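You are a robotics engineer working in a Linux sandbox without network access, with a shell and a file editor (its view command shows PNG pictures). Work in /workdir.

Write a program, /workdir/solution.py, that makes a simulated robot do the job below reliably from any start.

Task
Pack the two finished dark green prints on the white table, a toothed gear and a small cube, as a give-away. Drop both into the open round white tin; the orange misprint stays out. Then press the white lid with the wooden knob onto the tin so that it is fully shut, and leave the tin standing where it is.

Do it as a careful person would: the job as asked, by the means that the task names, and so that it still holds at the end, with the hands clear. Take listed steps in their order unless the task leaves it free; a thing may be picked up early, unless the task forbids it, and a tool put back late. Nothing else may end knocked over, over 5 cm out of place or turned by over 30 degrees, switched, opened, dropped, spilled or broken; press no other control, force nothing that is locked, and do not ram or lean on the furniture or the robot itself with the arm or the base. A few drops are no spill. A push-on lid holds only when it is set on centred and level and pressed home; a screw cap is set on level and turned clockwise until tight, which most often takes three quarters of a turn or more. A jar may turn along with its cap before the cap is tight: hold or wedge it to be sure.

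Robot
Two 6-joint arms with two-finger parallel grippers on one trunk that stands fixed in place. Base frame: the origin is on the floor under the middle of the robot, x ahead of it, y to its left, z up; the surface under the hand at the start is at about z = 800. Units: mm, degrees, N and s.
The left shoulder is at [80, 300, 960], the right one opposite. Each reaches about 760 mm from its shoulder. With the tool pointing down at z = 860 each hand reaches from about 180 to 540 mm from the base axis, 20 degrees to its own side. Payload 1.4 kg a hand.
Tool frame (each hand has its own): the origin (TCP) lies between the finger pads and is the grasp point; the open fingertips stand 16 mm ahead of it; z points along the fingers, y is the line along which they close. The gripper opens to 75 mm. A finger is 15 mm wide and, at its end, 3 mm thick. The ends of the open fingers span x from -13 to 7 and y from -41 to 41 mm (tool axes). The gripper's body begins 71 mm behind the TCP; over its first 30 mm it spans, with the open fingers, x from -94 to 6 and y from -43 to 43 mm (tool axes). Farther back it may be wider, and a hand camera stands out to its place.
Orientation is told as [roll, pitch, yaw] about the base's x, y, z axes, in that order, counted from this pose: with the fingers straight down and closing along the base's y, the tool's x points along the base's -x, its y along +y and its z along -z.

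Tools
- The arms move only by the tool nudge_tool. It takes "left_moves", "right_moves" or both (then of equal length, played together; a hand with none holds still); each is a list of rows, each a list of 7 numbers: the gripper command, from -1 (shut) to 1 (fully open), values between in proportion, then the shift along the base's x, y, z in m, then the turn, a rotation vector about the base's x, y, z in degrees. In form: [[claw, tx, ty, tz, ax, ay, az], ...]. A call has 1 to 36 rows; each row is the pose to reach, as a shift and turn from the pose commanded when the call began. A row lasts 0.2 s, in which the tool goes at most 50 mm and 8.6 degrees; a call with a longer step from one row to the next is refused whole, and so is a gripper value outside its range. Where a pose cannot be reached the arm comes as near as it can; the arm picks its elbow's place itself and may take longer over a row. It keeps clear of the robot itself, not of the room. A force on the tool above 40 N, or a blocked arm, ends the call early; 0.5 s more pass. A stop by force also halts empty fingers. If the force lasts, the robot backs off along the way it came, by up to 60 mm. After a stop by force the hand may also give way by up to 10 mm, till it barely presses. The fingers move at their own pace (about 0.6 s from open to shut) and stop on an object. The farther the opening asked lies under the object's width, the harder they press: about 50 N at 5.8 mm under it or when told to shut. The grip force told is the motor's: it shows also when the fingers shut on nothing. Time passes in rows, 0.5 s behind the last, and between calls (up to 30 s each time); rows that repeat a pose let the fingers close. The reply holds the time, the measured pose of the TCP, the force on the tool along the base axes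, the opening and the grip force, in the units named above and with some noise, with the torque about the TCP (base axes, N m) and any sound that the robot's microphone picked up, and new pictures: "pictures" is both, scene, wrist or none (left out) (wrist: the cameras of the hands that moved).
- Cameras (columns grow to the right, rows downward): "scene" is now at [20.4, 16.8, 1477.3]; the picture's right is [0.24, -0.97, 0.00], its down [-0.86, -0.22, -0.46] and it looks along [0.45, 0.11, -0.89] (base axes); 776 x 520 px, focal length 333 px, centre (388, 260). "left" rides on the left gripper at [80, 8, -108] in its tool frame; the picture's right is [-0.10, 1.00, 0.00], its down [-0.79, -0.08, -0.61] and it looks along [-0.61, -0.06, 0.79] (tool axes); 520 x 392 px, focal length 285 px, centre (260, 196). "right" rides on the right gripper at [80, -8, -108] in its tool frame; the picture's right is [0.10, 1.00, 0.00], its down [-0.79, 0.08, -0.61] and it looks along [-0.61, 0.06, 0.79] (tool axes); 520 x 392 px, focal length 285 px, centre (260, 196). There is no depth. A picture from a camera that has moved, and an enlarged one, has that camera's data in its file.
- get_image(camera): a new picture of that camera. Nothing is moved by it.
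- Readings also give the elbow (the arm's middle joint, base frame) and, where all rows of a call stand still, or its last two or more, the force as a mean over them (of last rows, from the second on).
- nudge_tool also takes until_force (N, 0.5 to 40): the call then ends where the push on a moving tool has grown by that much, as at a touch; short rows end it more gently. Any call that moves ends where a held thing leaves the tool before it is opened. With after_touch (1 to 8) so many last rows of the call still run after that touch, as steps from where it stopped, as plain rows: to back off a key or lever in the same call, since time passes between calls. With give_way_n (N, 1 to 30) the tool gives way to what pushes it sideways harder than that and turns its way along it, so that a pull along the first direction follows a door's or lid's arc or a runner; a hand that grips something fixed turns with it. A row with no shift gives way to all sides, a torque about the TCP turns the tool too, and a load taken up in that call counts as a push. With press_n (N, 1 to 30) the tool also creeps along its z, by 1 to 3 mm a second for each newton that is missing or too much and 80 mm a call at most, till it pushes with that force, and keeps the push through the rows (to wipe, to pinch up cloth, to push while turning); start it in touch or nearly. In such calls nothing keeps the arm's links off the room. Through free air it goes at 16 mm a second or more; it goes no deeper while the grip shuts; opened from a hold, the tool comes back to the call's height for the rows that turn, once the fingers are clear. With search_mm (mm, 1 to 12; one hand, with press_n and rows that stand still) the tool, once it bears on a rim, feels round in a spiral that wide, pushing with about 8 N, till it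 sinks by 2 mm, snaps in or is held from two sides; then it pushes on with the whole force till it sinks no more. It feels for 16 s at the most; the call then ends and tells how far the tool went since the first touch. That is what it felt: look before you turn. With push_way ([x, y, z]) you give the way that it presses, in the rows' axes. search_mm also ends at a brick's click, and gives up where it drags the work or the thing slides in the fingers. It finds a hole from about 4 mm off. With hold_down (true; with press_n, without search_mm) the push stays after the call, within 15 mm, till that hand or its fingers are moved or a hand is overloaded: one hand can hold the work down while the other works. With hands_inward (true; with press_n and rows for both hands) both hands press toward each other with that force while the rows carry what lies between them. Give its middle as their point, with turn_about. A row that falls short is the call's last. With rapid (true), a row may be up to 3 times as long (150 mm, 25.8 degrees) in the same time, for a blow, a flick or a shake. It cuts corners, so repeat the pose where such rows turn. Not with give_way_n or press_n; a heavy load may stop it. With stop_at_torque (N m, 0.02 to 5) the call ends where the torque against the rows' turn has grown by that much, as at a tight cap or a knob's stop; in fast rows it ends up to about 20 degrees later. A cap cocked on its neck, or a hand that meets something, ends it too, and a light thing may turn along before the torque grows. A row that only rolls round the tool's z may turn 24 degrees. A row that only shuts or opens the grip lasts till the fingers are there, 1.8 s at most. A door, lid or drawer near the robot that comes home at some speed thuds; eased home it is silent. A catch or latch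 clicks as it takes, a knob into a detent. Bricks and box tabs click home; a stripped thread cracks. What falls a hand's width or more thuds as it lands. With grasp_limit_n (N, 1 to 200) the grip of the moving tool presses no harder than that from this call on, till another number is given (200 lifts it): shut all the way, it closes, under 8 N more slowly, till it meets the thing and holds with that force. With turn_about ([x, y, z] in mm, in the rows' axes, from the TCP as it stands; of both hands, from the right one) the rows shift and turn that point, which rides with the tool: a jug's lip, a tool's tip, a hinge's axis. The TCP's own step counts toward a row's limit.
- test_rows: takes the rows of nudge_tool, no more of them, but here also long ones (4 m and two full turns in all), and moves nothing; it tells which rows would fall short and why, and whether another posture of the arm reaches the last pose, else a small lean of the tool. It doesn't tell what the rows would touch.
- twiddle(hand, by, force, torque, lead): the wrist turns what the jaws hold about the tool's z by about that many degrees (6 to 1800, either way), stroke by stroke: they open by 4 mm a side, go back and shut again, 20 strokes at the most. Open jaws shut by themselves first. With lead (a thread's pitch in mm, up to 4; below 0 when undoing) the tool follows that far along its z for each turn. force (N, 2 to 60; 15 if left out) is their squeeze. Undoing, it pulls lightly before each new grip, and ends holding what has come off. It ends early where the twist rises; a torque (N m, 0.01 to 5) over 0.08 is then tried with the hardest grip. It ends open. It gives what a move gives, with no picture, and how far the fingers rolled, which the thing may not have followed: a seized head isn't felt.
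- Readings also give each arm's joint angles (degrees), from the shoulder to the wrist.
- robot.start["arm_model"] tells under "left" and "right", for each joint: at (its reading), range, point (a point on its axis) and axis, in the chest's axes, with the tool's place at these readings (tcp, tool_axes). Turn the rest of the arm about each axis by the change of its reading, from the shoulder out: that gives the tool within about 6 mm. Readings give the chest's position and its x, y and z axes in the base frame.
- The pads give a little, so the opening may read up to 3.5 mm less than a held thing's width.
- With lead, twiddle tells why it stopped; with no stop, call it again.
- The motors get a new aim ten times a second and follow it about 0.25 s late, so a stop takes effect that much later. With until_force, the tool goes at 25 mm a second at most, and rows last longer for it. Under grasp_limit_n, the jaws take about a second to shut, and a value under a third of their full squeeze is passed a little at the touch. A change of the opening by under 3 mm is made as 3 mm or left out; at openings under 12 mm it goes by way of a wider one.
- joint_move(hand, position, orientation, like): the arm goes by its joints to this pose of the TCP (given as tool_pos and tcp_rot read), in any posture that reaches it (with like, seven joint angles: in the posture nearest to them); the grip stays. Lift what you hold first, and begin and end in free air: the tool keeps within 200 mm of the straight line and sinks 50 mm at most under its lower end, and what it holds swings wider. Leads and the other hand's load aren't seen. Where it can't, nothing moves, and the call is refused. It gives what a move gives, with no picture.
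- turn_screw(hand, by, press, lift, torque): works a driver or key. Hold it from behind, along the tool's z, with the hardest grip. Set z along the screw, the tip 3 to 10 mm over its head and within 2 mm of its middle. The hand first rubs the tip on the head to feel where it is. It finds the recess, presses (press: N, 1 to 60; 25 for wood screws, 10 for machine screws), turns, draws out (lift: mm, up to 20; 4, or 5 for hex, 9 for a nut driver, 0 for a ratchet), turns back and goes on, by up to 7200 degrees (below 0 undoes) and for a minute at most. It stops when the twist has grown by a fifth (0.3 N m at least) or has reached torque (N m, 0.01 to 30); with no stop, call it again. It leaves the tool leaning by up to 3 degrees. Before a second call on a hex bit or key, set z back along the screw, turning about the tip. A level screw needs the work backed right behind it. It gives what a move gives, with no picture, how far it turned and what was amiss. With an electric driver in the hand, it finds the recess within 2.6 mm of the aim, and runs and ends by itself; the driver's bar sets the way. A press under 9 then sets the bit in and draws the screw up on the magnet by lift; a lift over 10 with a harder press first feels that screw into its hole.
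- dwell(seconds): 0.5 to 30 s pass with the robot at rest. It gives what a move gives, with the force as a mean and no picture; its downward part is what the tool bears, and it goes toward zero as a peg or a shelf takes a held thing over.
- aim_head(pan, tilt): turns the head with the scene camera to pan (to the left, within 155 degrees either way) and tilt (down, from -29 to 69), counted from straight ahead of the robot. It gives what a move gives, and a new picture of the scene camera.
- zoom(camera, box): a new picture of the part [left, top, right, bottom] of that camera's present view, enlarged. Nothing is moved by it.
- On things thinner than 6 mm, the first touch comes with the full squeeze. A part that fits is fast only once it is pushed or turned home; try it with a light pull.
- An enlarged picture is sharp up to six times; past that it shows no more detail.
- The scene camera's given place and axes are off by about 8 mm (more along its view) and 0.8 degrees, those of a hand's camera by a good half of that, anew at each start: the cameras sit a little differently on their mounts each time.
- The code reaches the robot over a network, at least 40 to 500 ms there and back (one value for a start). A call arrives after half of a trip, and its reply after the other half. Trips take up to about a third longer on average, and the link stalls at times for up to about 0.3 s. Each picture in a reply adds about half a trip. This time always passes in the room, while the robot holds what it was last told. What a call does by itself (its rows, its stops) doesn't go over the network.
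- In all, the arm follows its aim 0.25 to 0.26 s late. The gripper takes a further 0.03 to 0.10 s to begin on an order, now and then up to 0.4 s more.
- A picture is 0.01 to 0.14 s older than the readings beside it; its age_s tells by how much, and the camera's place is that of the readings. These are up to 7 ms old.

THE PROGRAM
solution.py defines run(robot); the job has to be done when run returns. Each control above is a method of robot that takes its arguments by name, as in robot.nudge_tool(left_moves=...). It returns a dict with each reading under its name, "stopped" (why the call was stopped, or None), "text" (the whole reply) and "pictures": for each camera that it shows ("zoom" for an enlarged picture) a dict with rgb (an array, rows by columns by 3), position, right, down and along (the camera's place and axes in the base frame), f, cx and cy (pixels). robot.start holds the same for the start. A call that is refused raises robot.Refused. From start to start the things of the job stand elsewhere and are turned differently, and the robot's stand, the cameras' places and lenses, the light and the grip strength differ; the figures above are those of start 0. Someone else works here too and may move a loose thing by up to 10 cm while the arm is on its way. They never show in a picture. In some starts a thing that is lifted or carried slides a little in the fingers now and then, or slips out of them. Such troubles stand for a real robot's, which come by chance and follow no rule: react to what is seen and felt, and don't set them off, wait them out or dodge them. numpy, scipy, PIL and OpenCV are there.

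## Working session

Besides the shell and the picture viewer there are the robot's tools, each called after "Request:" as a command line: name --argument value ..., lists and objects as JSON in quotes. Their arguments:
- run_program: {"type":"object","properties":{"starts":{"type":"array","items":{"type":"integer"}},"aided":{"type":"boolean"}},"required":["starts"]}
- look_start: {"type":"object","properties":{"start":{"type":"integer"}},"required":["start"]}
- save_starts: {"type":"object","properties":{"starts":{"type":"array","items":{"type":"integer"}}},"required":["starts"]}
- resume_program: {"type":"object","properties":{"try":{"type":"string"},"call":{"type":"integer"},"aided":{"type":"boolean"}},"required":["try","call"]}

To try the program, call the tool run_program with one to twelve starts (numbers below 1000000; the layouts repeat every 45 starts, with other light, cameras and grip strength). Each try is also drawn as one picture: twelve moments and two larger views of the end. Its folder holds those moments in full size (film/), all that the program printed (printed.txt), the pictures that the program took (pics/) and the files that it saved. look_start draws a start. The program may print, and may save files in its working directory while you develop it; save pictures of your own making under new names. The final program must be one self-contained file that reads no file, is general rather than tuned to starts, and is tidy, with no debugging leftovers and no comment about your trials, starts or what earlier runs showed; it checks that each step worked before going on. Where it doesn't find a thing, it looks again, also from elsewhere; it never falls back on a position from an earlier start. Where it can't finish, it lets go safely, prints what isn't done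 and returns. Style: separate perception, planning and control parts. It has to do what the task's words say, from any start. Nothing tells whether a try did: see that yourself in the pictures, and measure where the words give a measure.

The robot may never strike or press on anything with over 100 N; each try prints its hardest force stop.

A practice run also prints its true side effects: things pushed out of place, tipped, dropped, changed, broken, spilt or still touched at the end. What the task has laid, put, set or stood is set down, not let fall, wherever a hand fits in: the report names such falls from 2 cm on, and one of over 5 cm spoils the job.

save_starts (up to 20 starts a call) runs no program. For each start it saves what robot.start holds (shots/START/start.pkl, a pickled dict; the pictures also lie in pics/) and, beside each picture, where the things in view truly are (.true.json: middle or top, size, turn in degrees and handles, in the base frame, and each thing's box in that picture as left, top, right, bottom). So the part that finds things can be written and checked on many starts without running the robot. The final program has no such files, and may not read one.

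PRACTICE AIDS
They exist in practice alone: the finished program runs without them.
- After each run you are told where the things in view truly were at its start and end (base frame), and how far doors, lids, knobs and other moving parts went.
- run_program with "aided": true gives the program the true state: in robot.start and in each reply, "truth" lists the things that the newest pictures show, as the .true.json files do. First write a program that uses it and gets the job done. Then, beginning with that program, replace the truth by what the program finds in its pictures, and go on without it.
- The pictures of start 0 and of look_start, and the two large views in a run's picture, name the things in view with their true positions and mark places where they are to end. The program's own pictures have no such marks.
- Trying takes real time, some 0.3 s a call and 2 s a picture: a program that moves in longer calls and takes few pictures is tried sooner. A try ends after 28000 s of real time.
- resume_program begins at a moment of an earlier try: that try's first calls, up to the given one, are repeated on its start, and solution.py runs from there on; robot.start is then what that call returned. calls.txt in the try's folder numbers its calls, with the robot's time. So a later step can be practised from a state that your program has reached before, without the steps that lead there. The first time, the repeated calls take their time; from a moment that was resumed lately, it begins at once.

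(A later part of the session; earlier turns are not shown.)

```bash
cd /workdir; cut -c1-230 runs/009_start0/out.txt
```

```text
  #1 rise left d 35 at [398.6 298.4 918.5] miss [ 0.7  0.   1.2 -0.  -0.6  0. ] F [-0.7, -0.2, -2.1] w 75.0
  #2 park left d 148 at [319.5 420.2 951.8] miss [ 0.5 -0.2 -1.8 -0.3  0.5  0.1] F [4.4, 0.8, 0.9] w 75.0
  #3 rise right d 35 at [ 395.8 -299.6  917.1] miss [ 0.8 -0.2  2.2  0.  -0.6  0. ] F [0.0, 0.4, -2.8] w 75.0
  #4 park right d 146 at [ 319.9 -419.3  951.4] miss [ 0.1 -0.7 -1.4  0.4  0.5 -0.1] F [0.5, 0.2, 0.0] w 75.0
#8 survey {'tin': (array([475.2, -13.1]), array([-1.8, -2.1])), 'lid': (array([ 438.1, -163.4]), array([-1.9, -3.4])), 'gear': (array([378.8, 349.5]), array([-3.2,  2.5])), 'cube': (array([598.3,  90.9]), array([-0.7, -0.1]))} 46
PLAN gear ('left', 9, 20) true [382. 347. 800.]
  #9 take left d 103 at [375.7 349.3 900.8] miss [-0.3 -0.3  1.1  0.2 -0.4 -0.3] F [-1.0, 1.0, 1.9] w 75.0
#10 mount left [-3.7 -0.9  2.2 -0.   0.   0. ]
#11 sight gear sup 0.69 vis 1.00 pos [390.2 350.1 805.4] step [ 11.4   0.6   5.4  -2.1   2.4 -25. ] tilt [-1.5  2.7] err [8.2 3.1 5.4]
  #12 take left d 12 at [387.1 351.  900.6] miss [ 0.7 -0.9  1.2  0.   0.4 -0.1] F [-3.6, -1.8, -0.6] w 51.9
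  #13 settle left d 59 at [388.4 349.9 841.7] miss [-0.6  0.2  0.2 -0.1 -0.1  0.3] F [-0.2, 0.6, 1.9] w 51.9
#14 sight gear sup 0.68 vis 1.00 pos [385.1 348.9 805.1] step [-5.1 -1.2 -0.2  0.9 -1.7  2.3] tilt [-0.7  1. ] err [3.1 1.9 5.1]
  #15 settle left d 6 at [382.2 348.6 842.7] miss [-0.1  0.1 -1.1  0.   0.2 -0. ] F [2.7, 1.5, -0.8] w 51.9
#16 sight gear sup 0.72 vis 1.00 pos [384.5 348.7 807.1] step [-0.7 -0.2  1.9  1.  -2.8  1.2] tilt [ 0.3 -1.8] err [2.5 1.7 7.1]
  #17 settle left d 16 at [381.2 347.6 827.8] miss [-0.7  0.5 -0.9 -0.1 -0.   0.2] F [2.7, 0.5, -0.6] w 51.9
#18 shut gear 31.2 true [382. 347. 800.]
  #19 take left d 74 at [380.2 348.6 901.1] miss [ 0.3 -0.5  0.9 -0.1  0.1 -0. ] F [0.4, -0.5, -2.8] w 31.2
  #20 settle left d 377 at [482.2 -15.4 906.2] miss [-0.9  1.1 -1.7  0.3  0.3  0.2] F [2.2, -1.9, 1.7] w 31.2
#21 sight tin sup 0.75 vis 0.71 pos [481.3 -31.  808.4] step [  0.5 -17.    1.4  -3.3  -3.6   1.3] tilt [-3.2 -3.7] err [  4.3 -20.    8.4]
  #22 settle left d 15 at [479.2 -28.7 901.6] miss [ 0.7 -1.   2.8 -0.3 -0.2  0. ] F [6.5, -2.7, 0.0] w 31.2
#23 sight tin sup 0.78 vis 0.68 pos [479.2 -30.7 810.3] step [-2.1  0.3  1.9 -0.3  0.5  2.5] tilt [-3.3 -3.3] err [  2.2 -19.7  10.3]
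  #24 settle left d 6 at [475.6 -25.4 903.1] miss [-1.  -0.5  1.2 -0.3 -0.3 -0.1] F [5.5, -4.5, 1.0] w 31.2
  #25 settle left d 63 at [475.1 -28.1 838.4] miss [ 2.5 -0.1  2.1 -0.2 -0.1  0. ] F [0.0, 0.5, 1.4] w 31.2
  #26 settle left d 3 at [478.7 -28.5 840.2] miss [-1.1  0.3  0.3  0.2  0.   0.2] F [0.0, -1.7, 0.8] w 31.2
  #28 drop left d 63 at [474.4 -26.1 900.9] miss [ 0.2  0.2  3.4 -0.  -0.2  0.3] F [2.3, -2.2, -1.7] w 40.2
  #29 rise left d 35 at [471.2 -23.4 935.9] miss [ 0.1 -0.2  0.  -0.1 -0.1  0.1] F [-0.2, 0.2, -1.5] w 40.2
  #30 park left d 469 at [319.8 420.2 953.2] miss [ 0.2 -0.2 -3.2 -0.1  0.2  0.4] F [2.4, -0.1, -0.2] w 40.2
#32 survey {'tin': (array([474.7, -14.7]), array([-1.3, -1.7])), 'lid': (array([ 438.1, -163.4]), array([-1.9, -3.4])), 'cube': (array([598.4,  90.7]), array([-0.6, -0.3]))} 46
PLAN cube ('left', -51, 35) true [599.  91. 800.]
  #34 take left d 414 at [586.7 105.7 905.5] miss [-1.2  1.  -2.4 -0.   0.2 -0.2] F [-7.1, 3.0, -1.5] w 75.0
#34 mount left [-3.7 -0.9  2.2 -0.   0.   0. ]
#35 sight cube sup 0.78 vis 1.00 pos [599.9  88.1 817.5] step [ 1.6 -2.6 17.5 -0.2 -2.7  0.8] tilt [-0.2 -2.7] err [ 0.9 -2.9 17.5]
  #36 take left d 5 at [586.9 102.5 896.7] miss [ 1.4 -0.6  6.3 -0.  -0.9  0.1] F [7.7, -1.5, 0.4] w 46.1
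  #37 settle left d 35 at [592.6  95.9 862.2] miss [ 0.1  0.1  0.2 -0.2  0.3 -0. ] F [-1.0, 0.9, 2.5] w 46.1
#38 sight cube sup 0.82 vis 1.00 pos [598.   86.7 814.1] step [-1.9 -1.4 -3.4 -0.  -0.4  0.7] tilt [-0.1 -3.1] err [-1.  -4.3 14.1]
  #39 settle left d 28 at [593.1  91.5 836.2] miss [ 0.2 -0.3 -1.2 -0.   0.  -0. ] F [0.0, -0.5, 2.0] w 46.1
#40 shut cube 21.0 true [599.  92. 800.]
  #41 take left d 72 at [587.4 101.7 901.3] miss [-1.5 -0.7  1.7  0.2  0.1 -0. ] F [2.9, -1.5, -1.8] w 21.0
  #42 settle left d 165 at [472.1 -16.7 902.2] miss [ 1.3 -1.3  2.3 -0.1 -0.3  0.1] F [-5.5, 3.7, -1.3] w 21.0
#43 sight tin sup 0.78 vis 0.81 pos [479.4 -31.7 808.9] step [  5.1 -13.   -5.2  -2.8  -2.7  -0.8] tilt [-2.9 -2.7] err [  3.4 -18.7   8.9]
  #44 settle left d 13 at [476.6 -29.5 907.9] miss [-0.1  0.6 -3.4  0.4  0.5 -0.1] F [-5.5, 5.1, -1.8] w 21.0
#45 sight tin sup 0.76 vis 0.73 pos [478.9 -32.6 808.2] step [-0.5 -1.  -0.7 -0.5 -0.6 -0.8] tilt [-3.4 -3.3] err [  2.9 -19.6   8.2]
  #46 settle left d 7 at [471.2 -24.8 902.6] miss [ 1.  -1.1  2.1 -0.5 -0.5 -0.1] F [1.4, -0.5, -0.1] w 21.0
  #47 settle left d 3 at [473.2 -26.  904.9] miss [-1.   0.1 -0.2  0.4  0.   0. ] F [5.0, -3.0, 0.3] w 21.0
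  #48 settle left d 58 at [472.4 -27.1 850.2] miss [-0.2  1.2 -3.6  0.2  0.4 -0. ] F [-0.3, 0.4, 1.5] w 21.0
  #49 settle left d 4 at [473.8 -26.3 849.6] miss [-1.6  0.4 -3.   0.3  0.5 -0.1] F [-1.7, 1.7, 1.9] w 21.0
  #50 settle left d 3 at [473.6 -27.3 849.6] miss [-1.4  1.4 -3.   0.3  0.6  0.2] F [1.3, -0.7, 4.2] w 21.0
  #51 settle left d 4 at [474.  -26.3 849.1] miss [-1.8  0.4 -2.5  0.4  0.3 -0.2] F [-3.5, 2.2, 2.2] w 21.0
  #53 drop left d 54 at [472.9 -25.4 908.9] miss [-0.7 -0.5 -4.2  0.2  0.2  0. ] F [-1.4, 0.4, -1.9] w 30.0
  #54 rise left d 35 at [471.3 -24.  942.9] miss [-0.  -0.1  1.   0.3  0.2  0. ] F [-5.1, 3.3, -0.9] w 30.0
  #55 park left d 469 at [319.  419.  953.4] miss [ 1.   1.  -3.4  0.   0.2  0.3] F [1.4, 0.6, 0.2] w 30.0
#56 survey {'tin': (array([474.6, -14.7]), array([-1.4, -1.7])), 'lid': (array([ 438.1, -163.3]), array([-1.9, -3.3]))} 46
PLAN lid ('right', 20, 20) true [ 440. -160.  800.]
  #57 take right d 281 at [ 434.2 -164.4  927.5] miss [ 0.7 -0.1  1.4 -0.1 -0.5  0.1] F [-4.7, -1.2, -1.5] w 75.0
#58 mount right [-3.   3.7 -0.1 -0.3  0.2  0.4]
#59 sight lid sup 0.61 vis 0.75 pos [ 441.3 -159.3  796.4] step [ 3.2  3.9 -3.6 -1.4 -0.6  0. ] tilt [-1.4 -0.6] err [ 1.3  0.7 -3.6]
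  #60 take right d 6 at [ 440.  -159.3  928.8] miss [-2.4 -0.1  0.1  0.   0.1 -0.2] F [-3.7, -1.4, -0.6] w 46.1
  #61 settle right d 63 at [ 438.3 -158.2  866.7] miss [-0.7 -1.2 -0.8  0.   0.1  0.1] F [0.7, -0.6, 1.3] w 46.1
#62 sight lid sup 0.69 vis 0.98 pos [ 439.4 -159.   799.7] step [-1.9  0.3  3.3  2.   0.5  0.8] tilt [ 0.6 -0.1] err [-0.6  1.  -0.3]
  #63 settle right d 20 at [ 435.7 -161.4  845.4] miss [ 0.4  0.7  1.2  0.2 -0.2 -0.2] F [2.3, 2.4, 1.5] w 46.1
  #64 settle right d 2 at [ 435.5 -160.2  844.9] miss [ 0.6 -0.5  1.7 -0.1 -0.1  0. ] F [2.8, 0.7, -1.2] w 46.1
  #65 settle right d 2 at [ 435.5 -161.2  845.4] miss [ 0.6  0.5  1.2  0.1 -0.1  0.1] F [0.0, 0.6, -2.1] w 46.1
#66 shut lid 19.5 true [ 440. -159.  800.]
  #67 take right d 83 at [ 435.  -161.4  926.1] miss [ 1.1  0.7  2.8  0.2 -0.4  0. ] F [0.4, -0.3, -3.1] w 19.5
  #68 face left d 4 at [320.7 421.  950.6] miss [-0.7 -1.  -0.6 -0.1 -0.1  0. ] F [-0.7, -2.1, -0.5] w 30.0
#69 sight tin sup 0.85 vis 0.78 pos [486.6  -1.8 782. ] step [ 10.7   8.7 -17.8   3.7  -1.2   0.1] tilt [ 3.7 -1.2] err [ 10.6  11.2 -18. ]
  #70 settle right d 153 at [472.  -13.2 929. ] miss [ 0.4  0.4 -1.3 -0.   0.3 -0.4] F [-4.8, -4.8, -2.4] w 19.5
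  #71 settle right d 3 at [472.7 -16.2 926.9] miss [-0.7  0.   2.1  0.  -0.4 -0.1] F [4.3, 2.9, 1.1] w 19.5
  #72 settle right d 2 at [471.6 -15.2 927.2] miss [ 0.4 -1.   1.8 -0.  -0.3 -0.3] F [6.2, 3.0, 0.9] w 19.5
  #73 settle right d 2 at [471.4 -16.8 928.7] miss [ 0.6  0.6  0.3 -0.1  0.1  0.1] F [5.7, 3.9, 0.7] w 19.5
  #74 settle right d 2 at [473.  -19.3 928.8] miss [-0.6  1.5  0.9  0.1 -0.1  0.1] F [0.3, 0.4, -1.7] w 19.5
  #75 settle right d 2 at [472.2 -17.4 930.2] miss [ 0.2 -0.4 -0.5 -0.1  0.1 -0.1] F [-0.6, -0.6, -1.4] w 19.5
gap 22 {'name': 'lid', 'centre': [476.0, -13.0, 905.0], 'size': [96.0, 96.0, 44.0], 'yaw': 105.0, 'tilt': 1, 'foot_top_z': [882.0, 928.0], 'handles': [[476.0, -13.0, 922.0]]} {'name': 'gift tin', 'centre': [476.0, -13.0, 830.0], '
  #78 settle right d 13 at [471.9 -17.5 915.7] miss [ 0.3  0.1  1.5  0.1 -0.2  0. ] F [0.8, 0.5, -1.4] w 19.5
  #79 settle right d 2 at [471.9 -17.6 916.1] miss [ 0.3  0.2  1.1  0.2 -0.2  0. ] F [-1.5, -1.6, -1.9] w 19.5
  #80 settle right d 1 at [472.5 -17.2 916.9] miss [-0.3 -0.2  0.3  0.1  0.2  0.1] F [0.7, 0.8, -2.1] w 19.5
  #81 settle right d 1 at [472.7 -17.5 919. ] miss [-0.2  0.3 -1.1 -0.1 -0.1  0.1] F [3.8, 1.9, -1.2] w 19.5
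  #82 settle right d 1 at [472.1 -17.4 918. ] miss [ 0.4  0.2 -0.1 -0.1 -0.1 -0. ] F [5.3, 3.0, -0.2] w 19.5
gap 10 {'name': 'lid', 'centre': [476.0, -14.0, 892.0], 'size': [96.0, 96.0, 44.0], 'yaw': 105.0, 'tilt': 1, 'foot_top_z': [869.0, 915.0], 'handles': [[476.0, -13.0, 910.0]]} {'name': 'gift tin', 'centre': [476.0, -13.0, 830.0], '
  #85 settle right d 5 at [471.  -17.  913.8] miss [ 1.1  0.6 -0.8  0.3 -0.1 -0. ] F [0.7, -0.6, -0.5] w 19.5
  #86 settle right d 1 at [473.1 -17.1 913.9] miss [-1.   0.7 -0.9 -0.1  0.   0.1] F [-0.1, 0.2, 0.1] w 19.5
  #87 settle right d 2 at [472.3 -15.7 912.8] miss [-0.2 -0.7  0.2 -0.   0.2  0.2] F [2.2, 0.7, -0.2] w 19.5
  #88 settle right d 1 at [472.1 -15.3 912.9] miss [-0.8 -0.4 -0.1  0.   0.   0.1] F [0.6, -0.2, -0.1] w 19.5
gap 5 {'name': 'lid', 'centre': [477.0, -12.0, 887.0], 'size': [96.0, 96.0, 44.0], 'yaw': 105.0, 'tilt': 1, 'foot_top_z': [864.0, 910.0], 'handles': [[476.0, -12.0, 905.0]]} {'name': 'gift tin', 'centre': [476.0, -13.0, 830.0], 's
  #91 _align right d 21 at [471.4 -15.4 894.2] miss [ 0.7  0.1 -2.3 -0.2  0.2 -0. ] F [1.5, 0.1, 1.8] w 19.5
down {'name': 'lid', 'centre': [476.0, -12.0, 869.0], 'size': [96.0, 96.0, 44.0], 'yaw': 105.0, 'tilt': 1, 'foot_top_z': [846.0, 892.0], 'handles': [[476.0, -12.0, 887.0]]} {'name': 'gift tin', 'centre': [476.0, -13.0, 830.0], 'si
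  #94 bear 0 miss [ 0.1  0.6 -0.8  0.1 -0.1  0. ] F [-4.5, -3.4, -1.5] lid [476. -13. 847.] 1 tin [476. -13. 800.]
  !! call 95 ['heard: snap'] None
  #95 bear 3 miss [ 0.3  1.   1.8  0.1 -0.2 -0. ] F [3.4, 1.6, 4.4] lid [475. -12. 845.] 1 tin [476. -13. 800.]
  #96 bear 6 miss [ 0.8  0.8  2.3  0.2 -0.3  0. ] F [-1.4, -0.1, 5.5] lid [476. -13. 845.] 1 tin [476. -13. 800.]
  #97 bear 9 miss [ 0.8  1.   2.7  0.2 -0.3  0. ] F [4.4, 4.2, 11.6] lid [476. -13. 845.] 1 tin [476. -13. 800.]
  #98 bear 12 miss [ 1.2  1.1  3.5  0.3 -0.4  0. ] F [-5.1, -2.5, 10.4] lid [476. -13. 845.] 1 tin [476. -13. 800.]
  #99 bear 15 miss [ 1.1  1.4  3.9  0.4 -0.6 -0. ] F [0.1, -0.1, 15.8] lid [476. -12. 845.] 1 tin [476. -13. 800.]
  #100 bear 18 miss [ 2.1  1.6  4.9  0.5 -0.7 -0.1] F [-3.2, -2.1, 17.0] lid [476. -12. 845.] 1 tin [476. -13. 800.]
  #101 bear 21 miss [ 2.6  2.3  5.7  0.6 -0.9 -0.1] F [-0.6, -1.4, 19.8] lid [476. -12. 845.] 1 tin [476. -13. 800.]
  #102 bear 10 miss [-1.5 -1.6 -2.1 -0.3  0.5 -0. ] F [-6.3, -4.2, 8.8] lid [476. -12. 845.] 0 tin [476. -13. 800.]
  #103 bear 0 miss [-1.1 -0.1 -2.4 -0.4  0.4  0.2] F [-0.6, -1.1, 0.1] lid [476. -12. 846.] 0 tin [476. -13. 800.]
  #105 rise right d 35 at [472.3 -15.6 928.4] miss [-1.1 -0.6 -0.3 -0.   0.2 -0.1] F [-1.4, -1.6, -1.7] w 45.5
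  #107 rise right d 35 at [472.  -16.3 963.8] miss [-0.1  0.4 -0.4 -0.2  0.2 -0. ] F [-5.9, -3.6, -3.6] w 45.5
  #108 park right d 432 at [ 320.1 -420.2  952. ] miss [-0.1  0.2 -2.   0.   0.1 -0.3] F [4.3, -0.6, 0.8] w 45.5
```

View /workdir/runs/009_start0/film.png

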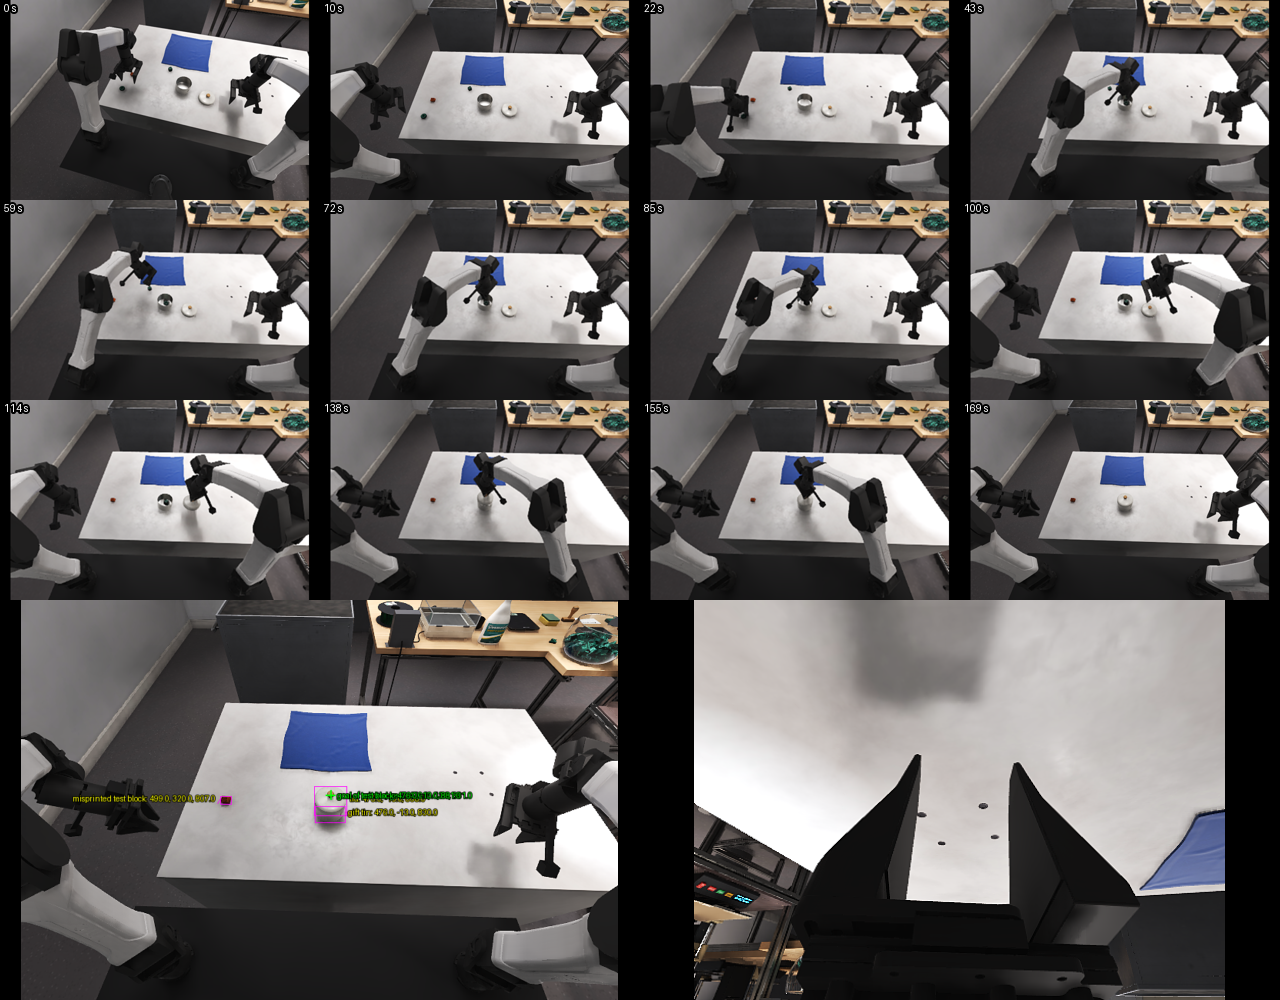

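Request:
run_program --starts '[2,3,6,13,14,30,32,43]' --aided true

```text
start 2: the program ran to its end; ended at 194 s after 109 calls; force stops 0; side effects: none; picture: runs/010_start2/film.png
truly, at the start (base frame, mm): printed gear middle [359.0, 95.0, 805.0], turned -154.0 degrees; gift tin middle [475.0, 38.0, 830.0], turned 91.0 degrees; test block middle [501.0, 112.0, 810.0], turned -137.0 degrees; misprinted test block middle [422.0, 262.0, 807.0], turned 90.0 degrees; lid middle [490.0, -160.0, 822.0], turned 90.0 degrees
truly, at the end (base frame, mm): gift tin middle [476.0, 38.0, 830.0], turned 91.0 degrees; test block middle [477.0, 39.0, 825.0], turned 150.0 degrees; misprinted test block middle [422.0, 262.0, 807.0], turned 90.0 degrees; lid middle [476.0, 38.0, 868.0], turned 112.0 degrees

start 3: the program ran to its end; ended at 186 s after 117 calls; force stops 0; side effects: gift tin/cap is still touched; picture: runs/010_start3/film.png
truly, at the start (base frame, mm): printed gear middle [500.0, 166.0, 805.0], turned 98.0 degrees; gift tin middle [613.0, -118.0, 830.0], turned 120.0 degrees; test block middle [631.0, 37.0, 810.0], turned -6.0 degrees; lid middle [490.0, -210.0, 822.0], turned 90.0 degrees; misprinted test block middle [549.0, 160.0, 807.0], turned 90.0 degrees
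truly, at the end (base frame, mm): printed gear middle [647.0, -112.0, 809.0], turned 89.0 degrees; gift tin middle [630.0, -116.0, 830.0], turned 118.0 degrees; test block middle [653.0, -107.0, 825.0], turned 22.0 degrees; lid middle [630.0, -116.0, 870.0], turned 97.0 degrees; microfibre cloth middle [849.0, -49.0, 803.0], its own corners [[1015.0, -219.0, 803.0], [1017.0, 105.0, 804.0], [694.0, 113.0, 803.0], [692.0, -210.0, 805.0]], 100% lying open; misprinted test block middle [549.0, 160.0, 807.0], turned 90.0 degrees
^^^^^^^^^^^^^^^^^^^^^^^^^^^^^^^^^^^^^^^^^^^^^^^^^^^^
  File "solution.py", line 988, in play
    raise Trouble(f"the {self.side} arm was stopped: {stopped}")
<run_path>.Trouble: the right arm was stopped: stopped in row 4 (right hand): the arm was blocked; the commanded pose is now the measured one

start 6: the program ran to its end; ended at 179 s after 111 calls; force stops 0; side effects: none; picture: runs/010_start6/film.png
truly, at the start (base frame, mm): printed gear middle [438.0, 110.0, 805.0], turned -152.0 degrees; gift tin middle [422.0, -84.0, 830.0], turned 10.0 degrees; test block middle [563.0, 11.0, 810.0], turned -23.0 degrees; misprinted test block middle [440.0, 262.0, 807.0], turned 90.0 degrees; lid middle [540.0, -160.0, 822.0], turned 90.0 degrees
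truly, at the end (base frame, mm): printed gear middle [427.0, -93.0, 809.0], turned -158.0 degrees; gift tin middle [421.0, -83.0, 830.0], turned 11.0 degrees; test block middle [407.0, -63.0, 815.0], turned 123.0 degrees; misprinted test block middle [440.0, 262.0, 807.0], turned 90.0 degrees; lid middle [421.0, -83.0, 868.0], turned 105.0 degrees

start 13: the program ran to its end; ended at 64 s after 38 calls; force stops 0; side effects: none; picture: runs/010_start13/film.png
truly, at the start (base frame, mm): printed gear middle [642.0, 140.0, 805.0], turned 150.0 degrees; gift tin middle [442.0, 49.0, 830.0], turned -63.0 degrees; test block middle [719.0, 63.0, 810.0], turned -7.0 degrees; misprinted test block middle [567.0, 212.0, 807.0], turned 90.0 degrees; lid middle [590.0, -210.0, 822.0], turned 90.0 degrees
truly, at the end (base frame, mm): printed gear middle [443.0, 46.0, 809.0], turned 133.0 degrees; gift tin middle [442.0, 49.0, 830.0], turned -63.0 degrees; test block middle [719.0, 63.0, 810.0], turned -7.0 degrees; misprinted test block middle [567.0, 212.0, 807.0], turned 90.0 degrees; microfibre cloth middle [949.0, -49.0, 803.0], its own corners [[1115.0, -219.0, 803.0], [1117.0, 105.0, 804.0], [794.0, 113.0, 803.0], [792.0, -210.0, 805.0]], 100% lying open; lid middle [590.0, -210.0, 822.0], turned 90.0 degrees
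 Job(robot).work()
    ~~~~~~~~~~~~~~~^^
  File "solution.py", line 1189, in work
    self.drop(self.take(kind))
              ~~~~~~~~~^^^^^^
  File "solution.py", line 1129, in take
    raise Trouble(f"no grip on the {kind} is within reach")
<run_path>.Trouble: no grip on the cube is within reach

start 14: the program ran to its end; ended at 191 s after 109 calls; force stops 0; side effects: gift tin/cap is still touched; picture: runs/010_start14/film.png
truly, at the start (base frame, mm): printed gear middle [494.0, 85.0, 805.0], turned -47.0 degrees; gift tin middle [627.0, -58.0, 830.0], turned -102.0 degrees; test block middle [601.0, 165.0, 810.0], turned 29.0 degrees; lid middle [490.0, -160.0, 822.0], turned 90.0 degrees; misprinted test block middle [595.0, 262.0, 807.0], turned 90.0 degrees
truly, at the end (base frame, mm): printed gear middle [647.0, -44.0, 809.0], turned -64.0 degrees; gift tin middle [634.0, -56.0, 830.0], turned -102.0 degrees; test block middle [656.0, -72.0, 820.0], turned -37.0 degrees; lid middle [642.0, -55.0, 882.0], turned 95.0 degrees; microfibre cloth middle [849.0, 1.0, 803.0], its own corners [[1015.0, -169.0, 803.0], [1017.0, 155.0, 804.0], [694.0, 163.0, 803.0], [692.0, -160.0, 805.0]], 100% lying open; misprinted test block middle [595.0, 262.0, 807.0], turned 90.0 degrees
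^^^^^^^^^^^^^^^^^^^^^^^^^^^^^^^^^^^^^^^^^^^^^^^^^^^^
  File "solution.py", line 988, in play
    raise Trouble(f"the {self.side} arm was stopped: {stopped}")
<run_path>.Trouble: the right arm was stopped: stopped in row 4 (right hand): the arm was blocked; the commanded pose is now the measured one

start 30: the program ran to its end; ended at 150 s after 103 calls; force stops 0; side effects: gift tin/cap is still touched; picture: runs/010_start30/film.png
truly, at the start (base frame, mm): printed gear middle [463.0, 291.0, 805.0], turned 118.0 degrees; gift tin middle [416.0, 153.0, 830.0], turned -21.0 degrees; test block middle [516.0, 214.0, 810.0], turned -55.0 degrees; lid middle [440.0, -160.0, 822.0], turned 90.0 degrees; misprinted test block middle [499.0, 372.0, 807.0], turned 90.0 degrees
truly, at the end (base frame, mm): printed gear middle [417.0, 150.0, 809.0], turned 99.0 degrees; gift tin middle [416.0, 153.0, 830.0], turned -22.0 degrees; test block middle [413.0, 156.0, 825.0], turned -23.0 degrees; lid middle [422.0, 158.0, 880.0], turned 124.0 degrees; misprinted test block middle [499.0, 372.0, 807.0], turned 90.0 degrees; microfibre cloth middle [799.0, 1.0, 803.0], its own corners [[965.0, -169.0, 803.0], [967.0, 155.0, 804.0], [644.0, 163.0, 803.0], [642.0, -160.0, 805.0]], 100% lying open
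^^^^^^^^^^^^^^^^^^^^^^^^^^^^^^^^^^^^^^^^^^^^^^^^^^^^
  File "solution.py", line 988, in play
    raise Trouble(f"the {self.side} arm was stopped: {stopped}")
<run_path>.Trouble: the right arm was stopped: stopped in row 4 (right hand): the arm was blocked; the commanded pose is now the measured one

start 32: the program ran to its end; ended at 185 s after 110 calls; force stops 0; side effects: none; picture: runs/010_start32/film.png
truly, at the start (base frame, mm): printed gear middle [366.0, 27.0, 805.0], turned 95.0 degrees; gift tin middle [312.0, -116.0, 830.0], turned 15.0 degrees; test block middle [513.0, 35.0, 810.0], turned -30.0 degrees; misprinted test block middle [384.0, 262.0, 807.0], turned 90.0 degrees; lid middle [440.0, -160.0, 822.0], turned 90.0 degrees
truly, at the end (base frame, mm): gift tin middle [314.0, -114.0, 830.0], turned 14.0 degrees; test block middle [307.0, -96.0, 815.0], turned 125.0 degrees; misprinted test block middle [384.0, 262.0, 807.0], turned 90.0 degrees; lid middle [314.0, -114.0, 868.0], turned 102.0 degrees

start 43: the program ran to its end; ended at 206 s after 97 calls; force stops 0; side effects: gift tin/cap is still touched; picture: runs/010_start43/film.png
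truly, at the start (base frame, mm): printed gear middle [402.0, 226.0, 805.0], turned -129.0 degrees; gift tin middle [615.0, 173.0, 830.0], turned 16.0 degrees; test block middle [571.0, 271.0, 810.0], turned -17.0 degrees; lid middle [490.0, -160.0, 822.0], turned 90.0 degrees; misprinted test block middle [549.0, 374.0, 807.0], turned 90.0 degrees
truly, at the end (base frame, mm): printed gear middle [628.0, 168.0, 809.0], turned -132.0 degrees; gift tin middle [612.0, 173.0, 830.0], turned 15.0 degrees; test block middle [625.0, 168.0, 825.0], turned -23.0 degrees; lid middle [620.0, 170.0, 882.0], turned 123.0 degrees; misprinted test block middle [549.0, 374.0, 807.0], turned 90.0 degrees; microfibre cloth middle [849.0, 1.0, 803.0], its own corners [[1015.0, -169.0, 803.0], [1017.0, 155.0, 804.0], [694.0, 163.0, 803.0], [692.0, -160.0, 805.0]], 100% lying open
^^^^^^^^^^^^^^^^^^^^^^^^^^^^^^^^^^^^^^^^^^^^^^^^^^^^^^
  File "solution.py", line 988, in play
    raise Trouble(f"the {self.side} arm was stopped: {stopped}")
<run_path>.Trouble: the left arm was stopped: stopped in row 4 (left hand): the arm was blocked; the commanded pose is now the measured one
```

```bash
cd /workdir; for s in 2 3 6 13 14 30 32 43; do echo "== $s"; grep -E "sight|PLAN|shut|mount|!!" runs/010_start$s/out.txt | sed -e 's/pos \[[^]]*\] //' -e 's/  */ /g' | cut -c1-150 | awk '!s[$0]++'; done | cut -c1-140 | grep -v "shut lid" | head -190
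```

```text
== 2
PLAN gear ('left', -34, 20) true [359. 95. 800.]
#10 mount left [ -1.9 3.5 -10.6 0. -0. 0.3]
#11 sight gear sup 0.72 vis 1.00 step [ 7.9 -20.1 3.6 4.4 6.8 -5.8] tilt [4.7 6.6] err [ 5.1 -13.7 3.6]
#14 sight gear sup 0.57 vis 1.00 step [-2.8 1.9 -2.4 -1.5 0.7 4.5] tilt [2.7 7.6] err [ 2.3 -11.8 1.2]
#16 shut gear 31.4 true [359. 94. 800.]
#19 sight tin sup 0.80 vis 0.72 step [-2.1 4.3 2.6 -1.6 -2.1 5.8] tilt [-1.5 -2.1] err [ 4.5 -8.9 3.9]
#22 sight tin sup 0.80 vis 0.72 step [ 1.1 -0.2 1.6 0.1 -0.6 -1.2] tilt [-1.5 -2.7] err [ 5.6 -9.1 5.4]
PLAN cube ('left', 42, 15) true [501. 112. 800.]
#32 mount left [ -1.9 3.5 -10.6 0. -0. 0.3]
#33 sight cube sup 0.56 vis 1.00 step [-10. -19.4 7.4 2.7 0.1 0.2] tilt [2.7 0.1] err [ 1.3 -8.1 7.4]
#37 sight cube sup 0.33 vis 1.00 step [-0.1 1.7 -4.2 1.6 -0.2 7.2] tilt [4.3 0.4] err [ 1.2 -6.4 3.1]
#40 shut cube 21.2 true [502. 110. 801.]
#43 sight tin sup 0.79 vis 0.81 step [12.9 0.1 1.5 -1.5 -2.7 -0.5] tilt [-1.5 -2.7] err [ 3.8 -12.7 4.6]
#45 sight tin sup 0.80 vis 0.77 step [ 1.5 3.2 0.4 0.2 -0. -4.5] tilt [-1.6 -2.6] err [ 5.2 -9.5 5.1]
PLAN lid ('right', 18, 30) true [ 490. -160. 800.]
#55 mount right [ 4.2 -0.5 2.3 -0.1 0.1 0. ]
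#56 sight lid sup 0.58 vis 0.66 step [-1.3 0.9 0.3 -1.3 -1.4 2.2] tilt [-1.2 -1.4] err [ 1.1 -2.4 0.3]
#59 sight lid sup 0.70 vis 1.00 step [ 0.6 2.1 -0.8 0.1 -0. -1.9] tilt [-1.2 -1.4] err [ 1.7 -0.3 -0.5]
#64 sight tin sup 0.89 vis 0.78 step [ 6.8 -14.8 -6. 2.1 -2.7 -0.1] tilt [ 2.1 -2.7] err [ 7.1 -7. -6.6]
 !! call 95 ['heard: snap'] None
== 3
PLAN gear ('right', 26, 48) true [500. 166. 800.]
#10 mount right [ 0.3 2. -9.3 -0.2 -0.1 0.3]
#11 sight gear sup 0.89 vis 1.00 step [-21.1 7.4 14.2 2.8 -3.8 -0.6] tilt [ 2.8 -3.8] err [-4.9 11.7 14.2]
#15 sight gear sup 0.96 vis 1.00 step [-2.6 -1.4 -0.1 -0.1 0.4 2.4] tilt [ 2.8 -3.3] err [-7.6 10.2 14.1]
#20 shut gear 29.8 true [499. 168. 800.]
#23 sight tin sup 0.78 vis 0.67 step [ 13.1 -3.9 -10.7 -0.2 -2. -0.1] tilt [-0.2 -2. ] err [5.7 5. 3.4]
#25 sight tin sup 0.80 vis 0.65 step [-1. -0.2 0.6 0.1 0.1 -1.2] tilt [-0.1 -1.9] err [4.7 4.8 4. ]
PLAN cube ('right', 20, 48) true [631. 37. 800.]
#40 mount right [ 0.3 2. -9.3 -0.2 -0.1 0.3]
#41 sight cube sup 0.72 vis 1.00 step [-25.4 3. 14. -0. -1.5 -1.1] tilt [-0. -1.5] err [-7.8 7.2 14. ]
#45 sight cube sup 0.86 vis 1.00 step [ 0.8 -2.3 -2.1 1.4 -0.1 2.6] tilt [ 1.5 -1.6] err [-7. 4.9 11.9]
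#50 shut cube 20.5 true [641. 37. 800.]
#53 sight tin sup 0.78 vis 0.73 step [13.9 1.7 -7.5 -0.1 -1.8 1.4] tilt [-0.1 -1.8] err [5.7 5.7 4.4]
#56 sight tin sup 0.79 vis 0.70 step [-1.8 0.4 -0.5 -0. 0.1 -0.6] tilt [-0.2 -1.7] err [3.9 6.2 3.9]
PLAN lid ('right', 12, 44) true [ 490. -210. 800.]
#66 mount right [ 0.3 2. -9.3 -0.2 -0.1 0.3]
#67 sight lid sup 0.46 vis 0.59 step [ -7.5 4.5 2.1 2.8 -1.4 -10. ] tilt [ 2.6 -1.6] err [9.4 7. 2.1]
#70 sight lid sup 0.65 vis 0.90 step [-6.8 -4.5 4.3 -2.1 -1.1 -3.2] tilt [ 0.4 -2.7] err [2.6 2.5 6.4]
#72 sight lid sup 0.64 vis 1.00 step [-0.1 1.8 1.3 0. 0.1 -1.4] tilt [ 0.4 -2.7] err [2.5 4.3 7.7]
#78 sight tin sup 0.58 vis 1.00 step [-3.8 52.9 0.7 4.1 -1.3 -0. ] tilt [ 4.1 -1.3] err [-1.8 57.5 8.4]
 !! call 114 ['heard: snap'] None
 !! call 117 ['heard: pop'] stopped in row 4 (right hand): the arm was blocked; the commanded pose is now the measured one
== 6
PLAN gear ('left', -29, 20) true [438. 110. 800.]
#10 mount left [ 3.9 -1.9 1.8 0. 0.2 -0.2]
#11 sight gear sup 0.65 vis 1.00 step [ 9.9 20.1 -2.4 2.7 2.4 2. ] tilt [2.7 2.4] err [-2.3 8.8 -2.4]
#14 sight gear sup 0.70 vis 1.00 step [ 1.8 -1.2 0.2 -1. -1.4 2.6] tilt [1.6 1.2] err [-0.5 7.6 -2.1]
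#16 shut gear 31.3 true [439. 111. 800.]
#19 sight tin sup 0.73 vis 0.69 step [ 2.7 -2.2 -5.1 2.7 0.5 4.9] tilt [2.7 0.7] err [ 3.6 7.5 -7.2]
#21 sight tin sup 0.74 vis 0.68 step [-0.2 1. 1.5 0.1 0.1 -3.1] tilt [2.8 0.6] err [ 3.4 8.5 -5.7]
PLAN cube ('left', -23, 35) true [563. 11. 800.]
#31 mount left [ 3.9 -1.9 1.8 0. 0.2 -0.2]
#32 sight cube sup 0.68 vis 1.00 step [ 19.4 13.3 -12.1 -2.3 -0.2 -5.5] tilt [-2.3 -0.1] err [ 5.6 3.4 -12.1]
#35 sight cube sup 0.48 vis 1.00 step [-3. 0.8 4.4 0.8 0.4 5.9] tilt [-1.5 0. ] err [ 2.6 4.2 -7.7]
#38 sight cube sup 0.55 vis 1.00 step [ 9.4 -7.5 -3.6 1.4 2.5 10.3] tilt [-0.4 2.4] err [ 12. -3.3 -11.3]
#40 sight cube sup 0.52 vis 1.00 step [ -5.4 3.1 2.4 0.2 -0.5 -10.5] tilt [0.2 1.9] err [ 6.6 -0.2 -9. ]
#46 shut cube 21.2 true [565. 11. 800.]
#50 sight tin sup 0.76 vis 0.69 step [-6.3 7.1 2.7 2.7 0.7 -1.7] tilt [2.7 0.6] err [ 3.3 7.8 -6.2]
#52 sight tin sup 0.72 vis 0.71 step [ 0. 1.2 0.7 0.1 0. -0.1] tilt [2.8 0.6] err [ 3.3 9. -5.6]
PLAN lid ('right', 16, 20) true [ 540. -160. 800.]
#61 mount right [-4.1 3.1 -3.6 -0.1 -0.1 -0. ]
#62 sight lid sup 0.74 vis 0.85 step [13.1 9.2 1. -0. -1. 1.3] tilt [-0. -1.] err [0.2 1.1 1. ]
#65 sight lid sup 0.72 vis 0.97 step [ 0.7 -0.8 -0.5 -0.3 -0.4 -0.2] tilt [-0.3 -1.4] err [1. 0.3 0.5]
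#70 sight tin sup 0.83 vis 0.68 step [-22. -31.3 -4.5 0. 5.7 0. ] tilt [0. 5.7] err [-19.2 -31.7 -4. ]
 !! call 99 ['heard: snap'] None
== 13
PLAN gear ('left', -15, 40) true [642. 140. 800.]
#10 mount left [ 3.6 -1.4 -7.3 -0.1 -0. -0.3]
#11 sight gear sup 0.58 vis 1.00 step [-1.5 -9. 5.1 -0.7 -0.8 1.1] tilt [-0.7 -0.8] err [ 1. -2.9 5.1]
#16 sight gear sup 0.73 vis 1.00 step [-1.7 3. -0.6 -0.1 -1.8 -1.1] tilt [-0.8 -2.6] err [-0.7 0.1 4.4]
#18 shut gear 31.4 true [642. 140. 800.]
#21 sight tin sup 0.81 vis 0.81 step [ 5.5 -3.8 -4.5 -0.6 -1.2 5.5] tilt [-0.5 -1.3] err [ 2.2 -5.7 -0.1]
#23 sight tin sup 0.78 vis 0.73 step [-0.6 0.5 -0.4 -0. 0.7 2.2] tilt [-0.5 -0.6] err [ 1.6 -5.2 -0.5]
PLAN cube ('left', -19, 52) true [719. 63. 800.]
#33 mount left [ 3.6 -1.4 -7.3 -0.1 -0. -0.3]
#34 sight cube sup 0.58 vis 1.00 step [-2.8 -9.3 5.9 -1.2 0.4 -0.7] tilt [-1.2 0.4] err [-0.1 -4. 5.9]
#38 sight cube sup 0.68 vis 1.00 step [ 4.7 0.3 -1. 2.6 -0.1 -9. ] tilt [1.5 0.3] err [ 4.6 -3.7 5. ]
== 14
PLAN gear ('right', 41, 30) true [494. 85. 800.]
#10 mount right [-2.1 -2.4 1.3 -0. -0.1 -0.7]
#11 sight gear sup 0.82 vis 1.00 step [ 6.9 9.4 3.1 0.8 -0.6 3.1] tilt [ 0.8 -0.6] err [-1.8 -2.2 3.1]
#14 sight gear sup 0.90 vis 1.00 step [ 0.1 0.6 -0.5 0.4 -0.2 -0.8] tilt [ 1.1 -0.8] err [-1.7 -1.6 2.6]
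#17 shut gear 31.4 true [494. 85. 800.]
#21 sight tin sup 0.80 vis 0.67 step [13.5 -5.5 -6. -0.4 0.7 -1. ] tilt [-0.4 0.7] err [ 3.2 -0.6 -3.4]
#24 sight tin sup 0.87 vis 0.73 step [-1.2 1.5 1.3 -0. -0.1 -1.9] tilt [-0.4 0.5] err [ 2. 0.9 -2.2]
PLAN cube ('left', 14, 30) true [601. 165. 800.]
#35 mount left [ 0.8 -1.4 7.3 0. 0.1 -0.4]
#36 sight cube sup 0.71 vis 1.00 step [ 8.6 4. 12.1 -6.4 -1.8 -1.2] tilt [-6.5 -1.7] err [ -2.7 -10.6 12.1]
#39 sight cube sup 0.60 vis 1.00 step [ 5.9 6.9 -5. 0.1 0.5 -1.9] tilt [-6.4 -1. ] err [ 3.2 -3.7 7.1]
#41 sight cube sup 0.57 vis 1.00 step [ 5.4 1.5 -3.3 0.5 0.6 -0.3] tilt [-5.9 -0.4] err [ 8.5 -2.2 3.9]
#43 sight cube sup 0.59 vis 1.00 step [ 0.9 0.9 -0.9 0.4 -0.6 -0.2] tilt [-5.5 -0.9] err [ 9.4 -1.3 2.9]
#45 shut cube 21.1 true [598. 168. 800.]
#49 sight tin sup 0.83 vis 0.64 step [ -8. -11.6 9.7 -1.6 -1.9 2.6] tilt [-1.6 -2. ] err [ 1.7 -8.3 12.6]
#52 sight tin sup 0.88 vis 0.69 step [ 1.1 0.4 2.1 -0.2 -0.2 4.4] tilt [-1.6 -2.3] err [ 2.7 -8. 14.7]
PLAN lid ('right', 18, 40) true [ 490. -160. 800.]
#63 mount right [-2.1 -2.4 1.3 -0. -0.1 -0.7]
#64 sight lid sup 0.50 vis 0.67 step [13.3 7.3 -5.5 -0.7 -0.8 -5.9] tilt [-0.7 -0.7] err [ 3.4 0.6 -5.5]
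#67 sight lid sup 0.62 vis 0.92 step [-2.7 -1.9 3.2 0.9 0.5 2.4] tilt [ 0.2 -0.3] err [ 0.8 -1.3 -2.2]
#72 sight tin sup 0.87 vis 0.64 step [15.5 -1.6 17.9 1.8 -3.4 -0. ] tilt [ 1.8 -3.4] err [14.6 -6.5 15.6]
 !! call 109 [] stopped in row 4 (right hand): the arm was blocked; the commanded pose is now the measured one
== 30
PLAN gear ('left', -4, 20) true [463. 291. 800.]
#10 mount left [ 4.3 -4.8 -6.8 -0.2 0.1 0.3]
#11 sight gear sup 0.68 vis 1.00 step [-10.4 14.8 -2.5 -1.6 7.7 3.7] tilt [-1.8 7.7] err [ 7.9 -5.5 -2.5]
#14 sight gear sup 0.54 vis 1.00 step [-7.8 4.8 5. -1.8 -3.2 18.9] tilt [-5.5 3.2] err [ 0. -0.7 2.5]
#16 sight gear sup 0.53 vis 1.00 step [ 4.7 0.8 -0.2 0. 0.4 4.4] tilt [-5.7 3.2] err [4.7 0.1 2.3]
#19 shut gear 31.7 true [463. 291. 800.]
#22 sight tin sup 0.80 vis 0.82 step [ -2.6 -13.9 -1.2 -2.2 -1.7 -3.9] tilt [-2.3 -1.6] err [ 2.6 -9.7 1.1]
#24 sight tin sup 0.77 vis 0.76 step [-1.2 -0.8 0.5 -0.3 0.3 1.2] tilt [-2.5 -1.3] err [ 1.4 -10.6 1.7]
PLAN cube ('left', -52, 20) true [516. 214. 800.]
#34 mount left [ 4.3 -4.8 -6.8 -0.2 0.1 0.3]
#35 sight cube sup 0.56 vis 1.00 step [-18.8 14.6 6.3 0.4 -0.6 2.9] tilt [ 0.4 -0.6] err [-1.1 -3.8 6.3]
#38 sight cube sup 0.57 vis 1.00 step [ 3.6 -2.6 -7.2 1. -0.7 5.3] tilt [ 1.5 -1.2] err [ 2.5 -6.4 -0.9]
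#41 sight cube sup 0.61 vis 1.00 step [-0.2 -1.3 -0.2 0.9 -0.1 -0.9] tilt [ 2.4 -1.3] err [ 2.3 -7.8 -1.2]
#43 shut cube 21.1 true [514. 213. 800.]
#46 sight tin sup 0.78 vis 0.83 step [-1.6 -4.5 2.4 -2.3 -1. 3.6] tilt [-2.3 -1.1] err [ 1.6 -9.8 1.2]
#48 sight tin sup 0.78 vis 0.83 step [ 0.5 1.4 0.4 -0.1 -0.2 -2.9] tilt [-2.5 -1.2] err [ 2.1 -8.4 1.6]
PLAN lid ('right', 18, 35) true [ 440. -160. 800.]
#57 mount right [-3.2 -1.3 -1.6 -0.2 0.1 0.2]
#58 sight lid sup 0.62 vis 0.67 step [-15.9 21.3 7.9 3.4 -2.4 4.4] tilt [ 3.4 -2.3] err [2.8 9.3 7.9]
#61 sight lid sup 0.70 vis 1.00 step [-2.2 -1.2 -1.1 -0.3 -0.3 3.2] tilt [ 3.3 -2.3] err [0.7 8.1 6.8]
#66 sight tin sup 0.79 vis 0.78 step [ 9.5 -0.1 -11.2 1.4 0.4 -0.2] tilt [1.4 0.4] err [10.1 4.1 -4.4]
 !! call 103 [] stopped in row 4 (right hand): the arm was blocked; the commanded pose is now the measured one
== 32
PLAN gear ('left', -40, 20) true [366. 27. 800.]
#10 mount left [ 0.7 0. 3.5 -0. -0.1 0.5]
#11 sight gear sup 0.67 vis 1.00 step [ -4.7 -11.2 2.9 0.1 1.8 -1.6] tilt [0.1 1.8] err [-4.8 1.3 2.9]
#14 sight gear sup 0.77 vis 1.00 step [ 0.1 1.7 -0. -2.1 -0.5 -0.9] tilt [-2. 1.3] err [-4.7 3. 2.9]
#17 shut gear 30.2 true [366. 25. 800.]
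#20 sight tin sup 0.76 vis 0.70 step [ 1.6 -2. -1. -1.6 2.6 -3.6] tilt [-1.5 2.6] err [-4.4 1.4 1.9]
#22 sight tin sup 0.75 vis 0.68 step [ 1.7 1.3 0.2 0.3 -0.3 1.2] tilt [-1.3 2.3] err [-2.7 2.7 2. ]
PLAN cube ('left', -29, 25) true [513. 35. 800.]
#32 mount left [ 0.7 0. 3.5 -0. -0.1 0.5]
#33 sight cube sup 0.61 vis 1.00 step [ 4.9 -18. -9.2 2.5 -1.5 8.8] tilt [ 2.6 -1.3] err [ 4.2 -6.2 -9.2]
#36 sight cube sup 0.62 vis 1.00 step [ 0.8 4.6 4.1 0.7 -0.5 5. ] tilt [ 3.5 -1.5] err [ 5. -1.7 -5.2]
#39 sight cube sup 0.62 vis 1.00 step [-0.8 3.3 2.3 -1. 0.3 -2.8] tilt [ 2.4 -1.4] err [ 4.2 1.6 -2.9]
#41 shut cube 21.0 true [513. 35. 801.]
#44 sight tin sup 0.76 vis 0.74 step [-8.9 1.1 7.1 -0.9 2.7 -6.7] tilt [-0.7 2.7] err [-5. 3.9 4.2]
#46 sight tin sup 0.73 vis 0.73 step [ 1.9 1.5 -0. 0.3 -0.2 3.2] tilt [-0.5 2.5] err [-3.1 5.4 4.2]
PLAN lid ('right', 22, 20) true [ 440. -160. 800.]
#56 mount right [-1.5 -3.9 -7.3 -0.1 -0.1 -0.1]
#57 sight lid sup 0.64 vis 0.80 step [ 8.5 -13.1 2.6 -0.6 -2.5 -0.9] tilt [-0.6 -2.5] err [5.8 1.1 2.6]
#60 sight lid sup 0.68 vis 1.00 step [-1.5 -1.6 -0.8 -0.2 -0.3 2.5] tilt [-0.7 -2.9] err [ 4.3 -0.5 1.8]
#66 sight tin sup 0.41 vis 0.72 step [ 81.2 36.2 -21.4 6.4 -2. -0.1] tilt [ 6.4 -2. ] err [ 87.4 34.1 -19.6]
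 !! call 99 ['heard: snap'] None
== 43
PLAN gear ('left', -10, 20) true [402. 226. 800.]
#10 mount left [ 0.7 -0.8 1.2 -0.2 -0.1 -0.4]
#11 sight gear sup 0.53 vis 1.00 step [-25.7 -10. -0.2 0.8 0.2 3.2] tilt [0.8 0.2] err [-4.2 2.7 -0.2]
#14 sight gear sup 0.55 vis 1.00 step [ 2.3 -1.2 -1.6 0.6 2. -3.6] tilt [1.5 2.2] err [-1.9 1.6 -1.8]
#16 shut gear 31.3 true [403. 226. 801.]
#19 sight tin sup 0.85 vis 0.66 step [-4.7 2.4 -4.5 1.4 1.7 -1.3] tilt [1.5 1.6] err [ 1. 4.5 -6.3]
#21 sight tin sup 0.84 vis 0.65 step [-1. -2.1 0.6 -0.1 0.2 -4.4] tilt [1.5 1.7] err [ 0. 2.4 -5.7]
PLAN cube ('left', -11, 25) true [571. 271. 800.]
#31 mount left [ 0.7 -0.8 1.2 -0.2 -0.1 -0.4]
#32 sight cube sup 0.65 vis 1.00 step [-24.7 -18.2 -11. 3.5 -2.6 3.2] tilt [ 3.6 -2.5] err [ 3.5 -2.7 -11. ]
#36 sight cube sup 0.36 vis 1.00 step [ 5.5 1.1 2.5 -0.6 0.1 -1.6] tilt [ 2.9 -2.5] err [ 8.9 -1.6 -8.5]
#38 sight cube sup 0.58 vis 1.00 step [-2.1 1.9 0.5 -0.9 -0.3 -4. ] tilt [ 1.9 -2.9] err [ 6.9 0.3 -8. ]
#40 shut cube 21.3 true [571. 271. 800.]
#43 sight tin sup 0.87 vis 0.73 step [-6.4 4.4 1.9 1.5 1.8 0.8] tilt [1.5 1.8] err [ 0.3 2.7 -6.1]
#45 sight tin sup 0.83 vis 0.67 step [-0.5 1.4 0.4 -0. 0. -0. ] tilt [1.5 1.8] err [-0.2 4.2 -5.7]
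PLAN lid ('left', -45, 44) true [ 490. -160. 800.]
#54 mount left [ 0.7 -0.8 1.2 -0.2 -0.1 -0.4]
#55 sight lid sup 0.55 vis 0.50 step [-18.5 -0.4 -6.4 0.6 1.8 3.3] tilt [0.6 1.8] err [ 4.5 2.7 -6.4]
#59 sight lid sup 0.59 vis 1.00 step [ 2.1 0.9 2.5 2.6 -1.3 1.6] tilt [3.2 0.5] err [ 6.7 3.7 -3.9]
#65 sight tin sup 0.51 vis 1.00 step [11.9 -4.5 11.4 -3.4 -2.8 -0. ] tilt [-3.4 -2.8] err [23.4 9.2 7.5]
 !! call 97 [] stopped in row 4 (left hand): the arm was blocked; the commanded pose is now the measured one
```

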